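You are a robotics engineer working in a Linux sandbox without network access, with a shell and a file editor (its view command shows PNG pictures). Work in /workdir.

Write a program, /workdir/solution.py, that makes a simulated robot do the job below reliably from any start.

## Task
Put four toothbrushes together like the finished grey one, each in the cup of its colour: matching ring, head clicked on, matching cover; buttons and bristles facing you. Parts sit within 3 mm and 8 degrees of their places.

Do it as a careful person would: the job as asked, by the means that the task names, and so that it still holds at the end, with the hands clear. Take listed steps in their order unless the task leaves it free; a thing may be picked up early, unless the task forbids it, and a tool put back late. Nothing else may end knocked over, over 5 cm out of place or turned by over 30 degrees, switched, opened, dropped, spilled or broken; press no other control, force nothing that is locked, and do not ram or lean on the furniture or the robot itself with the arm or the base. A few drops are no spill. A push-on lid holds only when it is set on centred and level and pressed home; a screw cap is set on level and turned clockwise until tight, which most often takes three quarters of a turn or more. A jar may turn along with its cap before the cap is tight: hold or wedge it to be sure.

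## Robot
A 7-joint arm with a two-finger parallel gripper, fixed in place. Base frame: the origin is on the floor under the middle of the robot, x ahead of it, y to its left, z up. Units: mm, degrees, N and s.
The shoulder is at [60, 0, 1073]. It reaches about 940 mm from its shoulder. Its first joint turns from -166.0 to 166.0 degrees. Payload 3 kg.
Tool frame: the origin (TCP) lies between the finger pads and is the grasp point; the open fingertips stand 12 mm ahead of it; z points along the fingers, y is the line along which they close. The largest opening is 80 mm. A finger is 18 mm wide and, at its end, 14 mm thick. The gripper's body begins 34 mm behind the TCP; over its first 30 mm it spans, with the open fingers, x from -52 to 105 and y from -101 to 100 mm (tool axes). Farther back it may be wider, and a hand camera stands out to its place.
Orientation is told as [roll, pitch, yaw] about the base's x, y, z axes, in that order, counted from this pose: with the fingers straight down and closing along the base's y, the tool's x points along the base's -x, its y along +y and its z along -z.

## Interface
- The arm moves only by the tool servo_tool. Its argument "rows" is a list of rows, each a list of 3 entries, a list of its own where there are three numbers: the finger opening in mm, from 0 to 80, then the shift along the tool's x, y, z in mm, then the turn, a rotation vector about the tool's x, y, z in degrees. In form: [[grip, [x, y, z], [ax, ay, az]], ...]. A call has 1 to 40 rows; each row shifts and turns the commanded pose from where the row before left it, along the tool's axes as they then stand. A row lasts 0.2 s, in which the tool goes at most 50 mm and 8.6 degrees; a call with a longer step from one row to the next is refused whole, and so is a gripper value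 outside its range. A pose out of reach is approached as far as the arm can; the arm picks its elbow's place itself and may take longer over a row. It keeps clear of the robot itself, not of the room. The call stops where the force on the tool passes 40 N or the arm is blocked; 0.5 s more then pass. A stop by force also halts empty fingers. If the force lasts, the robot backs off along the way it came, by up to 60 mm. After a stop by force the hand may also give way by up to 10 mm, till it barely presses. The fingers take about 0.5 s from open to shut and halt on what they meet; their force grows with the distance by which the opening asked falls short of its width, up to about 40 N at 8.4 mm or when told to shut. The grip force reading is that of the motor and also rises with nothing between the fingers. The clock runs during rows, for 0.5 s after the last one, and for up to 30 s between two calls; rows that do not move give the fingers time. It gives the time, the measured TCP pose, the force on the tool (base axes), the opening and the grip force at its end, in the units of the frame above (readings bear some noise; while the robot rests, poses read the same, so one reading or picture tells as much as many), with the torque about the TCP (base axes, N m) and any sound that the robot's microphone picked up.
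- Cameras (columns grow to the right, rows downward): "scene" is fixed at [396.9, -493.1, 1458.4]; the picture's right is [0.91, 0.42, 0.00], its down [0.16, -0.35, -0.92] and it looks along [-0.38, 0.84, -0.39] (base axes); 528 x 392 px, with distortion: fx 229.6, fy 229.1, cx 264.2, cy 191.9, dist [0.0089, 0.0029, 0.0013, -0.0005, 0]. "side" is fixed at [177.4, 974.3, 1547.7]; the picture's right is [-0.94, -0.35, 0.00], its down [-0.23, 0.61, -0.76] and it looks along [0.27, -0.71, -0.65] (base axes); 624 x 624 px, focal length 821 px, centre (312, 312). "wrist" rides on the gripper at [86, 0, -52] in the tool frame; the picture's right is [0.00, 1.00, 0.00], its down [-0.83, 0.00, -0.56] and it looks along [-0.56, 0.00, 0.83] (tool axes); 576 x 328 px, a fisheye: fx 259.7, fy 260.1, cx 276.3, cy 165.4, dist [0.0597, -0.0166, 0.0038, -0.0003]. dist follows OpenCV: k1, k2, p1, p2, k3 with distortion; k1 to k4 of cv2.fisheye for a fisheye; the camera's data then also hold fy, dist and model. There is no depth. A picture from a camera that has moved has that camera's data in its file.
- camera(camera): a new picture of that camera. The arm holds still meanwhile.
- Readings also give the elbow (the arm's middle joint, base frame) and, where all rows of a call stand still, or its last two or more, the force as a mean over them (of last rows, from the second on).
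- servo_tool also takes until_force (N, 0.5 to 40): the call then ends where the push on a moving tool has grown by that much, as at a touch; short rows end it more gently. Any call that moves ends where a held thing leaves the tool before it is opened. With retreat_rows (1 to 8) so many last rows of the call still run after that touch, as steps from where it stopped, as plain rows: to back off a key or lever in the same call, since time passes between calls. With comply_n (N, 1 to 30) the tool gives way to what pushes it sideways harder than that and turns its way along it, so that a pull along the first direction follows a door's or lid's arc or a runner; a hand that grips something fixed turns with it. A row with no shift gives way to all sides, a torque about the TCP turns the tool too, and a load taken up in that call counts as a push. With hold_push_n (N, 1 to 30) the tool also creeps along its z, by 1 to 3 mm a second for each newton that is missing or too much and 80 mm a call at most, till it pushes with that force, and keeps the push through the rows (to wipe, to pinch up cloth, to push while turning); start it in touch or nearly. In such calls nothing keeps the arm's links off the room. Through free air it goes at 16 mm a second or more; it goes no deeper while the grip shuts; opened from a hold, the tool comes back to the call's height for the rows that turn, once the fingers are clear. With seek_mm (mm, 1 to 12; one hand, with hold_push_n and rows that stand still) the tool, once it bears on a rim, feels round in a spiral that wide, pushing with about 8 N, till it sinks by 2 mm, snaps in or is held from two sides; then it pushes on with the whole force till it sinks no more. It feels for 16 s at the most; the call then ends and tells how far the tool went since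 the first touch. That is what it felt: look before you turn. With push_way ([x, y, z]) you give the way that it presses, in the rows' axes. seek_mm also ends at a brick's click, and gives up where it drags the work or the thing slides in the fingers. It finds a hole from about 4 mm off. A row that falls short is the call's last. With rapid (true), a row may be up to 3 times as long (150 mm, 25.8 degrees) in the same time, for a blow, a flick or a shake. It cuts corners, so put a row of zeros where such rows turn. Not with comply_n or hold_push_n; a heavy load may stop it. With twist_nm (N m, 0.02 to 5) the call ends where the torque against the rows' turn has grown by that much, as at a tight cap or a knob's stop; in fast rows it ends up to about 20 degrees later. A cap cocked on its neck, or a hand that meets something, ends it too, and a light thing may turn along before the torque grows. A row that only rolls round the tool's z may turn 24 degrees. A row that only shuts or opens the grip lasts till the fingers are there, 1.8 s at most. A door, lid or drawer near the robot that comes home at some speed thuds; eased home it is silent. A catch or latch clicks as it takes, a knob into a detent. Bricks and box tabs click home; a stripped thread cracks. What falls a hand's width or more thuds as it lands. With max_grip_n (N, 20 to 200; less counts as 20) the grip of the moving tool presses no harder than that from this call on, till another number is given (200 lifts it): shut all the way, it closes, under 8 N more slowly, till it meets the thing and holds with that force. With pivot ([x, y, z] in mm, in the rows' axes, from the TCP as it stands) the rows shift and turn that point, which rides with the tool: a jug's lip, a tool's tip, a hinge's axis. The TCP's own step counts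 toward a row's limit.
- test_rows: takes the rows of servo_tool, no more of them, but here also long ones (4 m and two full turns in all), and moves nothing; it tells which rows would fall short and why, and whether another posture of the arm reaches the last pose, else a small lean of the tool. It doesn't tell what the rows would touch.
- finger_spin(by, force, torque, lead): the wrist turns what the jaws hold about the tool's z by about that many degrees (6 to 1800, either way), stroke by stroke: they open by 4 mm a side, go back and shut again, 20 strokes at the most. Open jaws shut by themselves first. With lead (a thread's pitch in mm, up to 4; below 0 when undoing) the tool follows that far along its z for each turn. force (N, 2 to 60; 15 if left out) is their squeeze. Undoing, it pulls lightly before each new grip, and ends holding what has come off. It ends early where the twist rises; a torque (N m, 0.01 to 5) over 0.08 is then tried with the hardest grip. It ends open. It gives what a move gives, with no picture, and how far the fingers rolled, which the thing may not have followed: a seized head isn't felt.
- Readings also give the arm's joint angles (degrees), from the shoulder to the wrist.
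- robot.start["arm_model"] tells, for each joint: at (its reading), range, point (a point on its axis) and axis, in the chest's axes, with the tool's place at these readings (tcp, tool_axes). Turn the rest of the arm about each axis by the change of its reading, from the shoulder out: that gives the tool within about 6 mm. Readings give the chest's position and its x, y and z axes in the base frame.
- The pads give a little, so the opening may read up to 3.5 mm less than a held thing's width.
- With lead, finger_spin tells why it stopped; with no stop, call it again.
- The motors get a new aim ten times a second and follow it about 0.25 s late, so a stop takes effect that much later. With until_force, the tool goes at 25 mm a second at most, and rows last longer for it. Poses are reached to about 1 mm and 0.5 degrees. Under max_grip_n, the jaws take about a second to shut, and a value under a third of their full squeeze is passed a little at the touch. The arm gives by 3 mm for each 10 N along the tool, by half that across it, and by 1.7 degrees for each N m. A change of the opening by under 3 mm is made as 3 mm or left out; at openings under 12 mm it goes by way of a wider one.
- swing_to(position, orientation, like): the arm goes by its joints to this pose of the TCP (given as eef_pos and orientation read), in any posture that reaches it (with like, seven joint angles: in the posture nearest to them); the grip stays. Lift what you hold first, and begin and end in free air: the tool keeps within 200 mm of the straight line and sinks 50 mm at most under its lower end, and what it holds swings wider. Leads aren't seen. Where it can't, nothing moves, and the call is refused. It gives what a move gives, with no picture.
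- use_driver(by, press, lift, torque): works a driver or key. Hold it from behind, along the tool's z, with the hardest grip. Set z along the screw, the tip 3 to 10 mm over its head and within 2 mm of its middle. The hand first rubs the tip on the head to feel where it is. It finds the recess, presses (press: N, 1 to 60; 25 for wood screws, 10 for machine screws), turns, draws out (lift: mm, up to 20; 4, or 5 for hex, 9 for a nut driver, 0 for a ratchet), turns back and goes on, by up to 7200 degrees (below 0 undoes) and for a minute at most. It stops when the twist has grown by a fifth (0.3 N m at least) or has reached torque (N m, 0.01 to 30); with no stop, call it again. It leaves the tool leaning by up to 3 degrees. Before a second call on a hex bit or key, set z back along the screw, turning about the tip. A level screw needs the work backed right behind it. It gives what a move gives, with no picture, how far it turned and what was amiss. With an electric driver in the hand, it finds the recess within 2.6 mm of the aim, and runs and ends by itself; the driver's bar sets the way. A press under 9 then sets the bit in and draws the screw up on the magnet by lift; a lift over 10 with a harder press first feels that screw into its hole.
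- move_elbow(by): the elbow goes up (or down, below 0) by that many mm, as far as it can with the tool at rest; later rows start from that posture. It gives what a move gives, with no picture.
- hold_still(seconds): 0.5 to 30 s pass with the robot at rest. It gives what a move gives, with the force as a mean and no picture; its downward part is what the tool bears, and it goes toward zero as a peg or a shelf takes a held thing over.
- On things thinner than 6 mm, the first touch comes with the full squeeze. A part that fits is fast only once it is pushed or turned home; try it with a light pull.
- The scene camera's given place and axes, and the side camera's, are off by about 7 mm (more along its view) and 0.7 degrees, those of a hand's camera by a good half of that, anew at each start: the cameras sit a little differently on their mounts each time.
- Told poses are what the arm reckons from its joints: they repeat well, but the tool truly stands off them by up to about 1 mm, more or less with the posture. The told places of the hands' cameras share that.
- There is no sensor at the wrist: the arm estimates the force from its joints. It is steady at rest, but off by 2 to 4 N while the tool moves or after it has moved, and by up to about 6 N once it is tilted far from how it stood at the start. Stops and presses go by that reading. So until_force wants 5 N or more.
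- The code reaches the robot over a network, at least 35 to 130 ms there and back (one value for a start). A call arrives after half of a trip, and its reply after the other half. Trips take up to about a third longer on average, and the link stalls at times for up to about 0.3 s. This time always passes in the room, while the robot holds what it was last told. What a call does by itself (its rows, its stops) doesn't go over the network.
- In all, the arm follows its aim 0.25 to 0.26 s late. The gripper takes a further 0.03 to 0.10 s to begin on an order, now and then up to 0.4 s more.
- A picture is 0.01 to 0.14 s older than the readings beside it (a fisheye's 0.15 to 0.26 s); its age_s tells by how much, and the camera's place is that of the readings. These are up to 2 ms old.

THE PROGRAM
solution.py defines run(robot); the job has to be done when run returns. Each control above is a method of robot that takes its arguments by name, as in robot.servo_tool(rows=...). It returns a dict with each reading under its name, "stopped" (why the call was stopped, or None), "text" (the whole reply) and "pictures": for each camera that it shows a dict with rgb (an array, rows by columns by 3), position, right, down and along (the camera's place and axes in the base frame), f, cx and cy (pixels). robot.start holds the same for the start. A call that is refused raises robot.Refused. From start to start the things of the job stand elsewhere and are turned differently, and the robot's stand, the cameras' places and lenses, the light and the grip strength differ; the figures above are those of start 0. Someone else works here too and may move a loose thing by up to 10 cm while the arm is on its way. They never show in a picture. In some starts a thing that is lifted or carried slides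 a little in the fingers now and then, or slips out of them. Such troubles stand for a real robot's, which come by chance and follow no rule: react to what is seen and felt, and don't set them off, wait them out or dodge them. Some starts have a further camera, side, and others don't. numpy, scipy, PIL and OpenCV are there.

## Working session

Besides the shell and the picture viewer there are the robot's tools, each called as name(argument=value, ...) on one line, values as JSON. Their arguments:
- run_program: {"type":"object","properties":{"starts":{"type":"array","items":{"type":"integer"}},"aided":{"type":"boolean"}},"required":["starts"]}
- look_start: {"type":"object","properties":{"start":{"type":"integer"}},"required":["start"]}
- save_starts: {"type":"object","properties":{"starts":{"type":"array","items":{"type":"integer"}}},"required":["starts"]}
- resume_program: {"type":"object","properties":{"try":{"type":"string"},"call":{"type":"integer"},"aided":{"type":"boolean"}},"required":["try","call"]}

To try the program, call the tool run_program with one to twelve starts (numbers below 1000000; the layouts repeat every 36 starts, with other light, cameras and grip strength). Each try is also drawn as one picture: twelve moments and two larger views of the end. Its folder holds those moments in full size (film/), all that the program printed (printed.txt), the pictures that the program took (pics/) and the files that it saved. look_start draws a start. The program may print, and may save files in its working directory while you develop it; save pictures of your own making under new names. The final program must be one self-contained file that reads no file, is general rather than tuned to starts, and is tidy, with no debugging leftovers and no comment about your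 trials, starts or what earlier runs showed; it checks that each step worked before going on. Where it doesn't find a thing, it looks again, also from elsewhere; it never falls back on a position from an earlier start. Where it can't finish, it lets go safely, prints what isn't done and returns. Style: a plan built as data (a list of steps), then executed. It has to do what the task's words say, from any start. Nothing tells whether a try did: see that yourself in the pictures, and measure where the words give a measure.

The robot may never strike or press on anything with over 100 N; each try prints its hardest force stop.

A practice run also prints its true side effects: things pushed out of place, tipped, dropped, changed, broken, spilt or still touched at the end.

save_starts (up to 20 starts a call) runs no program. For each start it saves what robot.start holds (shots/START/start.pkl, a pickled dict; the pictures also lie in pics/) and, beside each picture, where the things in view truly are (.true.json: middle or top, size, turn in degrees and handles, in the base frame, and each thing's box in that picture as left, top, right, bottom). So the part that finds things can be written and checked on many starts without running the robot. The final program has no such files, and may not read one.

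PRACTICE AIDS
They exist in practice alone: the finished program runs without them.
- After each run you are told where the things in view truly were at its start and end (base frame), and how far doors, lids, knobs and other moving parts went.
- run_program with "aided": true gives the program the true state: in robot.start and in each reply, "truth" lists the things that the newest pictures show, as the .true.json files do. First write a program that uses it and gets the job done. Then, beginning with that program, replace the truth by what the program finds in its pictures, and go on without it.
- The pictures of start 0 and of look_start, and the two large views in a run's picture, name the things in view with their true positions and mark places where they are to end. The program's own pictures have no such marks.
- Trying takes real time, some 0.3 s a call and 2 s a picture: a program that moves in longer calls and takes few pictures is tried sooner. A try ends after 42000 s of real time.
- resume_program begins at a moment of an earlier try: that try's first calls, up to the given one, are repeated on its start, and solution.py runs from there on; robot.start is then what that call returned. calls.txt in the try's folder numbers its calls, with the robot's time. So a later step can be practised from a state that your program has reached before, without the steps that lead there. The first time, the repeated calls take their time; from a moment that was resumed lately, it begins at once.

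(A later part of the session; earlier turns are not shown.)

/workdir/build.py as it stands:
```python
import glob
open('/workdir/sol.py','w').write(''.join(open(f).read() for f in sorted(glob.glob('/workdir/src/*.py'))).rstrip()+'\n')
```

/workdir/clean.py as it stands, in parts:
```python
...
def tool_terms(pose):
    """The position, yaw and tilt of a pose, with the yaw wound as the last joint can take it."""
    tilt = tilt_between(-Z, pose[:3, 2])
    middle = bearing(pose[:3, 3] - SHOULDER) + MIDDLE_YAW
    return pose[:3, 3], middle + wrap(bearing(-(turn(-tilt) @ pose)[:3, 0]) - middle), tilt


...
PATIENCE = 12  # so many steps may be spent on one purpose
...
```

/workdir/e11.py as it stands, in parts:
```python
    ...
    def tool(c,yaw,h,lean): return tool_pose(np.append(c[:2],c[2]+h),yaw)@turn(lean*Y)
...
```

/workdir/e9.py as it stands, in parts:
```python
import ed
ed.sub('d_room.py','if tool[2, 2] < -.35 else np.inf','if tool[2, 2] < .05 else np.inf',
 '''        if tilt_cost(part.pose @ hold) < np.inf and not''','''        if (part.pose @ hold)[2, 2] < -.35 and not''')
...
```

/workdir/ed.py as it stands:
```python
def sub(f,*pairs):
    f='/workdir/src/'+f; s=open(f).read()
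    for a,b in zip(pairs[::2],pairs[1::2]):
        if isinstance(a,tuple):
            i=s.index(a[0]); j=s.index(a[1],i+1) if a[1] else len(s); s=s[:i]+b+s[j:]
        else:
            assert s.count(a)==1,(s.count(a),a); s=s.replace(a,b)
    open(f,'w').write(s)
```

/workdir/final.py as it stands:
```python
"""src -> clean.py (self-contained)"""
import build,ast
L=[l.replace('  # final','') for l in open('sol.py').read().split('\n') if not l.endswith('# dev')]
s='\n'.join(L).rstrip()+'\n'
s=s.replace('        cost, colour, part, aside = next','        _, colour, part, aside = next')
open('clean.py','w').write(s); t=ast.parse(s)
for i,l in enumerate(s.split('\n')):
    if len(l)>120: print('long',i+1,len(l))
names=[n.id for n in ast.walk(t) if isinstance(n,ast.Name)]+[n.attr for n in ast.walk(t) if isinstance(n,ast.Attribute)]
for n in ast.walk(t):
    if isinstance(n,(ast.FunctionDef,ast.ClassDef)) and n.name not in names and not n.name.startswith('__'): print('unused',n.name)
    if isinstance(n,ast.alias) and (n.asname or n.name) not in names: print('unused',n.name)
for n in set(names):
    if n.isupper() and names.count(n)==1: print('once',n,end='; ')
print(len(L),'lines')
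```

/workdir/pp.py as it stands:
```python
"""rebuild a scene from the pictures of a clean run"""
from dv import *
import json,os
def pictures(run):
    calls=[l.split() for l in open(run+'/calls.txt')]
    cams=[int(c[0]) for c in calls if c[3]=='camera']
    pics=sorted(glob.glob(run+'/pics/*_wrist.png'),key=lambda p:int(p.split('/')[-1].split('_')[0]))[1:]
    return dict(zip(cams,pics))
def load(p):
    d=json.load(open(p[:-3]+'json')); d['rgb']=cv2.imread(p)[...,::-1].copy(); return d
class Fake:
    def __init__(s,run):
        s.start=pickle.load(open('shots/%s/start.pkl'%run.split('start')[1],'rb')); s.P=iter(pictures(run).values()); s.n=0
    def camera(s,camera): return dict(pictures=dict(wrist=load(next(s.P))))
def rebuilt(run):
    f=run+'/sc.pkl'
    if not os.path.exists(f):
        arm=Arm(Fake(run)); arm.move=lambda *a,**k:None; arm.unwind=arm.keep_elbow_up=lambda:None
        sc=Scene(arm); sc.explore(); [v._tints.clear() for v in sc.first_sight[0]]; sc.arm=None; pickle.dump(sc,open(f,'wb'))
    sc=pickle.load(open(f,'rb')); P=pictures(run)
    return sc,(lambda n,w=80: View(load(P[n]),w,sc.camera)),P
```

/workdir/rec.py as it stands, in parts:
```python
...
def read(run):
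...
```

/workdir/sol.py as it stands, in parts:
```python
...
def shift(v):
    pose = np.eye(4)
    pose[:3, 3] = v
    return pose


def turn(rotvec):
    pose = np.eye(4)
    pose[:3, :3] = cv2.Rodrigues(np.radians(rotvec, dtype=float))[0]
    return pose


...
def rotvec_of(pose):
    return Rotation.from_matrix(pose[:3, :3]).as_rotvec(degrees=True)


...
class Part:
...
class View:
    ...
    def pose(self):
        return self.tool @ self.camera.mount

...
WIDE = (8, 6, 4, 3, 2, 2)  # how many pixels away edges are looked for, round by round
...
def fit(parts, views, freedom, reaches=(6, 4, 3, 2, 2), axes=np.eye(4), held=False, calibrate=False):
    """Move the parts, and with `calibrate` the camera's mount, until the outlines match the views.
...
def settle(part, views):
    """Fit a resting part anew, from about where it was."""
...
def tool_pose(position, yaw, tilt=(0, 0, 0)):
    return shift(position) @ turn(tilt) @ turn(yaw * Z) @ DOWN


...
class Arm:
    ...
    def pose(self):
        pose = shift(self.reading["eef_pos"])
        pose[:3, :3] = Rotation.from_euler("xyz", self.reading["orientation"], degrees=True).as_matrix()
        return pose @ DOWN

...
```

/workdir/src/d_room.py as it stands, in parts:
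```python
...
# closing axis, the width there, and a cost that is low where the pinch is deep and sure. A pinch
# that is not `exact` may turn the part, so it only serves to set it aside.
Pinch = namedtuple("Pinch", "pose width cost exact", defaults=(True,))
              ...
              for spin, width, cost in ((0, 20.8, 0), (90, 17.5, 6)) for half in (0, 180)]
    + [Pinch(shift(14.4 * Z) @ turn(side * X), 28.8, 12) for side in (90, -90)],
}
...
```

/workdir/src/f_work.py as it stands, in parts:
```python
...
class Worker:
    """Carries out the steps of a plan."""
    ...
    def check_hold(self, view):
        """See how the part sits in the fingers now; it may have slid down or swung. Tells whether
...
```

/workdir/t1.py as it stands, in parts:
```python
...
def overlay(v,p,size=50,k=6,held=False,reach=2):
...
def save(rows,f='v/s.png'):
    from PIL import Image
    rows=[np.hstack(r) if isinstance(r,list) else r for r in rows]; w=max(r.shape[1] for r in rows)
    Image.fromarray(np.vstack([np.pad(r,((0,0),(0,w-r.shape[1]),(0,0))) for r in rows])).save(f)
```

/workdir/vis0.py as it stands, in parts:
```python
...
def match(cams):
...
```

View /workdir/v/m.png

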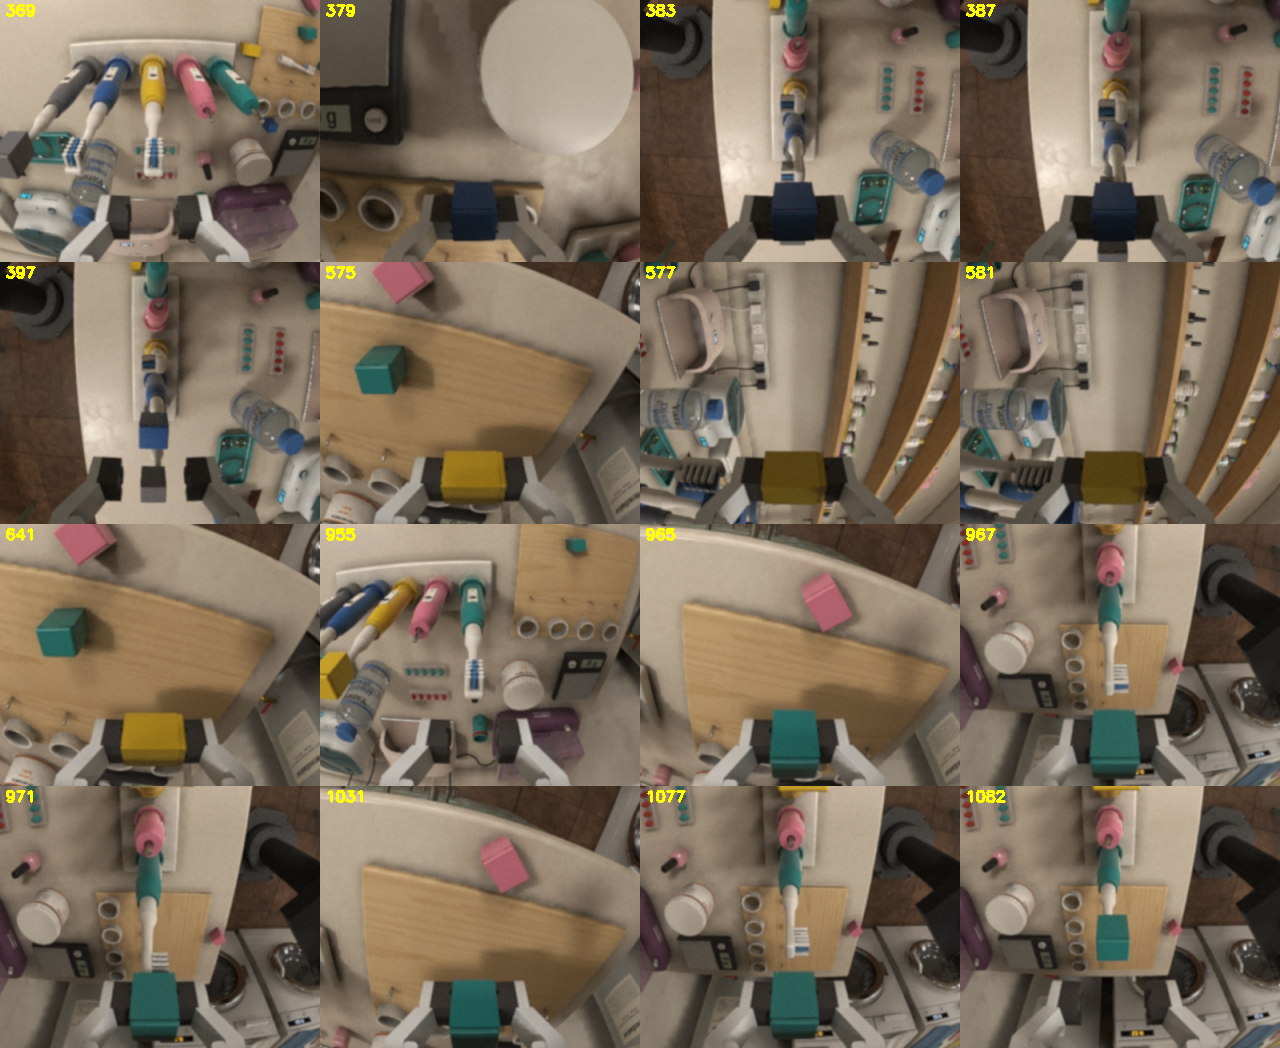

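```bash
cd /workdir && cat > t95.py <<'E'
import glob,re,collections,sys
T=collections.defaultdict(list)
for f in sorted(glob.glob('runs/0[3-9]*/log.txt')):
    if int(f[5:8])<int(sys.argv[1]): continue
    for blk in re.split(r'\n(?=\S)',open(f).read()):
        if re.match(r'fit_on \w+ cover',blk):
            g=re.findall(r'grasp (\d+) (-?\d+) \[\((-?\d+), (\d+)\), \((-?\d+), (\d+)\)\]',blk); s=[float(x) for x in re.findall(r'short (-?[\d.]+)',blk)]
            if g and s:
                y=round(int(g[-1][4])/45)*45
                T[y,int(g[-1][5])>3].append((sum(x>19 for x in s),f[5:-8],blk.split()[1],g[-1][1]))
for k,v in sorted(T.items()): print(k,len(v),[x for x in v if x[0]>1])
E
python t95.py 30
cat > solution.py <<'E'
import sys,numpy as np
def run(robot):
    sys.stdout=open('/workdir/exp.txt','w',buffering=1)
    r=robot.start
    print([r.get(k) for k in ('t','eef_pos','orientation','ft_force','torque','gripper_width','stopped','heard')])
    c=robot.camera(camera='wrist')
    print([(t['name'],t['centre'],t['yaw'],t['tilt']) for t in c['truth'] if 'centre' in t and np.hypot(t['centre'][0]-597,t['centre'][1]-350)<20])
E
```

```text
(-45, False) 18 []
(-45, True) 6 []
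(45, False) 42 [(2, '038_start2019', 'yellow', '23'), (4, '040_start2018', 'yellow', '23'), (11, '040_start2032', 'pink', '23'), (2, '052_start3047', 'pink', '23'), (2, '052_start3047', 'pink', '23')]
(45, True) 6 []
(135, False) 99 [(2, '038_start2019', 'teal', '16'), (12, '040_start2018', 'pink', '16'), (2, '042_start2043', 'pink', '16'), (12, '043_start2038', 'yellow', '16'), (4, '061_start3081', 'yellow', '23')]
(135, True) 3 []
```

resume_program(try="057_start3086", call=970, aided=true)

```text
start 3086: the program ran to its end; ended at 1823 s after 1 calls; force stops 5, the hardest at 52 N; side effects: tb stand was pushed out of place; picture: runs/062_start3086/film.png
truly, at the start (base frame, mm): toothbrush handle middle [538.0, 506.0, 950.0], turned -45.0 degrees; marker ring middle [436.0, 479.0, 872.0], turned 68.0 degrees; bristle cover middle [717.0, 377.0, 874.0], turned 97.0 degrees; toothbrush handle middle [499.0, 545.0, 950.0], turned -45.0 degrees; marker ring middle [415.0, 345.0, 864.0], turned -82.0 degrees; bristle cover middle [382.0, 389.0, 874.0], turned -138.0 degrees; toothbrush handle middle [459.0, 585.0, 950.0], turned -45.0 degrees; marker ring middle [484.0, 383.0, 872.0], turned -148.0 degrees; bristle cover middle [536.0, 365.0, 870.0], turned 41.0 degrees; toothbrush handle middle [578.0, 466.0, 950.0], turned -45.0 degrees; marker ring middle [349.0, 429.0, 864.0], turned 86.0 degrees; bristle cover middle [581.0, 519.0, 874.0], turned -135.0 degrees; brush head middle [420.0, 546.0, 910.0], turned -45.0 degrees; brush head middle [460.0, 507.0, 910.0], turned -45.0 degrees; brush head middle [500.0, 467.0, 910.0], turned -45.0 degrees; brush head middle [539.0, 427.0, 910.0], turned -45.0 degrees
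truly, at the end (base frame, mm): toothbrush handle middle [538.0, 506.0, 950.0], turned -45.0 degrees; marker ring middle [436.0, 479.0, 872.0], turned 68.0 degrees; bristle cover middle [435.0, 403.0, 882.0], turned 60.0 degrees; toothbrush handle middle [741.0, 407.0, 872.0], turned -122.0 degrees; marker ring middle [415.0, 345.0, 864.0], turned -82.0 degrees; bristle cover middle [382.0, 389.0, 874.0], turned -138.0 degrees; toothbrush handle middle [730.0, 121.0, 957.0], turned 48.0 degrees; marker ring middle [484.0, 383.0, 872.0], turned -148.0 degrees; bristle cover middle [536.0, 365.0, 870.0], turned 41.0 degrees; toothbrush handle middle [763.0, 158.0, 958.0], turned 49.0 degrees; marker ring middle [762.0, 157.0, 1015.0], turned -176.0 degrees; bristle cover middle [581.0, 519.0, 874.0], turned -135.0 degrees; brush head middle [420.0, 546.0, 910.0], turned -45.0 degrees; brush head middle [460.0, 507.0, 910.0], turned -45.0 degrees; brush head middle [500.0, 467.0, 910.0], turned -45.0 degrees; brush head middle [539.0, 427.0, 910.0], turned -45.0 degrees
```

```bash
cd /workdir && cat exp.txt; cp clean.py solution.py; python - <<'E' 2>&1 | tail -12
from pp import *
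sc,V,P=rebuilt('runs/057_start3086')
for n in (948,955,960,965,967,971,1070,1075,1077,1082): print(n,tool_terms(V(n).tool))
E
```

```text
[1823.0, [452.3, -28.3, 860.6], [7.9, -29.1, 72.0], [0.6, -0.8, -0.2], [0.03, -0.11, 0.16], 0.2, None, None]
[]
948 (array([ 600.24,  352.19, 1137.29]), 45.08356409519074, array([-0.05, -0.08,  0.  ]))
955 (array([ 598.98,  351.36, 1136.24]), 45.09316576430494, array([ 0.12, -0.25,  0.  ]))
960 (array([436.13, 404.76, 932.06]), 60.187237417357466, array([-0.1 ,  0.08,  0.  ]))
965 (array([436.22, 404.37, 932.3 ]), 59.33942457712911, array([ 0.06, -0.22,  0.  ]))
967 (array([ 595.25,  348.77, 1142.57]), 134.92361792091486, array([ 0.03, -0.01,  0.  ]))
971 (array([ 594.8 ,  348.01, 1118.06]), 135.42311715056286, array([ 0.12, -0.1 ,  0.  ]))
1070 (array([437.18, 406.03, 931.69]), 59.23014172652722, array([-0.11,  0.41,  0.  ]))
1075 (array([436.28, 405.69, 934.04]), 58.389123620945824, array([ 0.01, -0.35,  0.  ]))
1077 (array([ 597.69,  348.12, 1143.8 ]), 135.36500478794432, array([-0.05,  0.19,  0.  ]))
1082 (array([ 595.73,  346.78, 1146.9 ]), 135.02900770622665, array([ 0.06, -0.01,  0.  ]))
```

```bash
cd /workdir && sed -n 966,1031p runs/057_start3086/calls.txt | awk '{if (p) printf "%s:%.1f ", $1, $2-p; p=$2}'; echo; python - <<'E' 2>&1 | tail -32
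from pp import *
sc,V,P=rebuilt('runs/057_start3086')
w=Worker(Fake('runs/057_start3086')); w.scene=sc; w.arm.reading=dict(w.arm.reading,gripper_width=20.7)
rows=[]
for pre,ns in (((958,960),(965,967,971,1031)),((1068,1070),(1075,1077))):
    p=Part('cover','teal',shift((435,403,867.6))@turn(60*Z)); settle(p,[V(n,33) for n in pre]); print(p.foot,rotvec_of(p.pose),p.match)
    w.held=p; w.hold=tool_pose(15*Z,0); row=[]
    for n in ns:
        v=V(n,20.7); print(n,w.check_hold(v),w.hold[:3,3])
        q=replace(p,pose=v.tool@inv(w.hold)); row.append(overlay(v,q,150,2,True))
        fit([q],[v],(5,.1,5,.05,10,.05),WIDE,v.tool,held=True); print('    free',round(q.match,2),(inv(v.tool)@q.pose)[:3,3],rotvec_of(inv(v.tool)@q.pose@tool_pose(0*Z,0)))
    rows.append(row)
save(rows)
E
```

```text
967:0.1 968:2.0 969:1.9 970:1.5 971:0.1 972:1.6 973:1.5 974:1.5 975:1.6 976:1.5 977:1.6 978:1.5 979:1.4 980:1.5 981:1.7 982:1.4 983:1.6 984:1.8 985:1.4 986:1.6 987:1.4 988:1.7 989:1.6 990:1.5 991:1.5 992:1.6 993:1.8 994:1.5 995:1.5 996:1.5 997:1.5 998:1.5 999:1.7 1000:1.4 1001:1.5 1002:1.5 1003:1.5 1004:1.6 1005:1.6 1006:1.4 1007:1.6 1008:1.6 1009:1.4 1010:1.6 1011:1.7 1012:1.4 1013:1.6 1014:1.5 1015:1.4 1016:1.6 1017:1.5 1018:1.5 1019:1.5 1020:1.7 1021:1.5 1022:1.5 1023:1.6 1024:1.4 1025:1.5 1026:1.7 1027:1.4 1028:1.5 1029:1.4 1030:4.4 1031:0.1 
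[435.76 404.81 867.3 ] [ 0.   -0.   59.28] 0.8828592042877756
965 False [ 0.  0. 15.]
    free 1.0 [ 0.42  0.21 14.55] [-0.   -3.5   0.01]
967 False [ 0.  0. 15.]
    free 1.0 [ 0.79  0.17 14.52] [-0.   -2.34  0.01]
971 False [ 0.  0. 15.]
    free 0.9 [ 0.14  0.09 14.67] [ 0.   -4.66  0.  ]
   hold 0.99 0.61 [-0.1  0.1 -4.7] [-0.  -0.3  0. ]
1031 False [-0.02 -0.08 10.33]
    free 1.0 [-1.12  0.11 10.43] [ 0.   -5.24  0.  ]
[436.37 406.42 867.74] [ 0.   -0.   58.59] 0.9288775510204081
1075 False [ 0.  0. 15.]
    free 0.99 [-1.16  0.06 16.08] [ 0.   -4.08  0.  ]
1077 False [ 0.  0. 15.]
    free 0.99 [-0.65  0.06 15.88] [ 0.   -2.24  0.  ]
```

View /workdir/v/s.png

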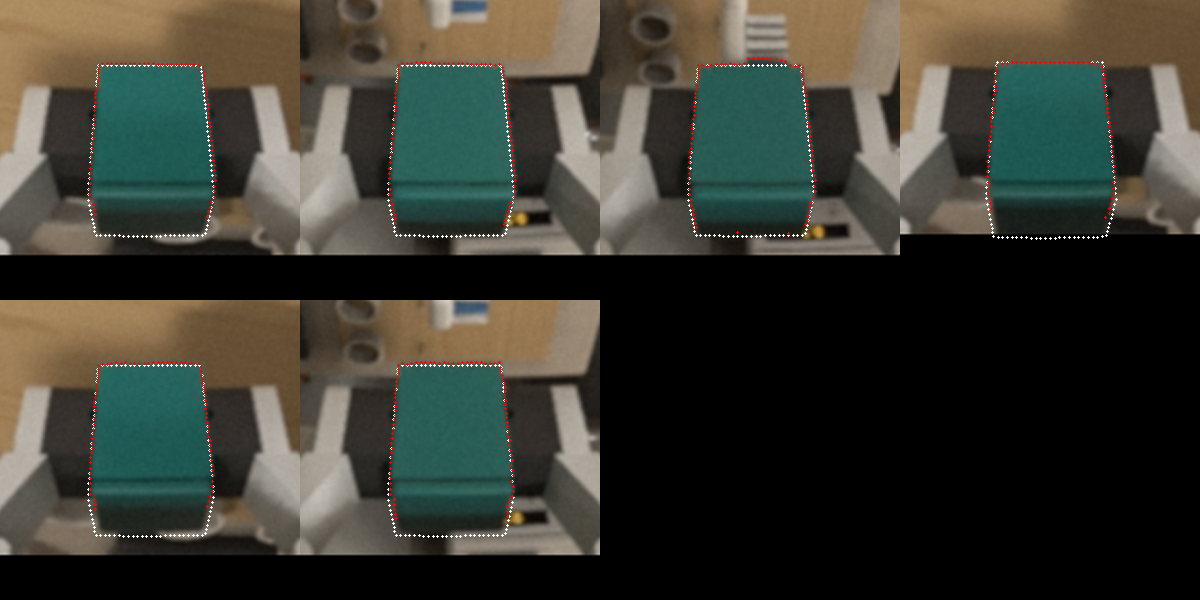

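```bash
cd /workdir && python - <<'E'
import ed
ed.sub('d_room.py','28.8, 12)','28.8, 12, False)',
'''# that is not `exact` may turn the part, so it only serves to set it aside.''',
'''# that is not `exact` may turn the part or block its opening, so it only serves to set it aside.''')
E
python build.py && python final.py && cp clean.py solution.py && mkdir -p bak/src063 && cp src/*.py bak/src063/ && diff -r bak/src056 src; awk 'length>120' solution.py | wc -l
```

```text
unused run
once MORPH_ELLIPSE; once INTER_LINEAR; once BORDER_REPLICATE; once MORPH_TOPHAT; 1831 lines
diff -r bak/src056/b_view.py src/b_view.py
390c390
<         del trials[1:]
---
>         trials = [replace(part, pose=trials[0].pose @ turn(spin * Z)) for spin in (0, -12, 12, -24, 24)]
diff -r bak/src056/d_room.py src/d_room.py
106c106
< # that is not `exact` may turn the part, so it only serves to set it aside.
---
> # that is not `exact` may turn the part or block its opening, so it only serves to set it aside.
122c122
<     + [Pinch(shift(14.4 * Z) @ turn(side * X), 28.8, 12) for side in (90, -90)],
---
>     + [Pinch(shift(14.4 * Z) @ turn(side * X), 28.8, 12, False) for side in (90, -90)],
diff -r bak/src056/f_work.py src/f_work.py
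94c94
<                 self.scene.square_up(part, views)
---
>                 face(part, views)
170c170
<     def release(self, twist=0):
---
>     def release(self, twist=0, girth=0):
172c172
<         self.arm.set_grip(self.arm.opening + 2 * GAP)
---
>         self.arm.set_grip(max(self.arm.opening, girth) + 2 * GAP)
244a245
>         girth = 24 if part.kind == "head" else 0  # the rising fingers have to pass its bristles, wherever they point
248c249
<             self.release(twist)
---
>             self.release(twist, girth)
251c252
<         self.arm.set_grip(self.width + 2 * GAP)
---
>         self.arm.set_grip(max(self.width, girth) + 2 * GAP)
340c341
< PATIENCE = 12  # so many steps may be spent on one purpose
---
> PATIENCE = 18  # so many steps may be spent on one purpose
0
```

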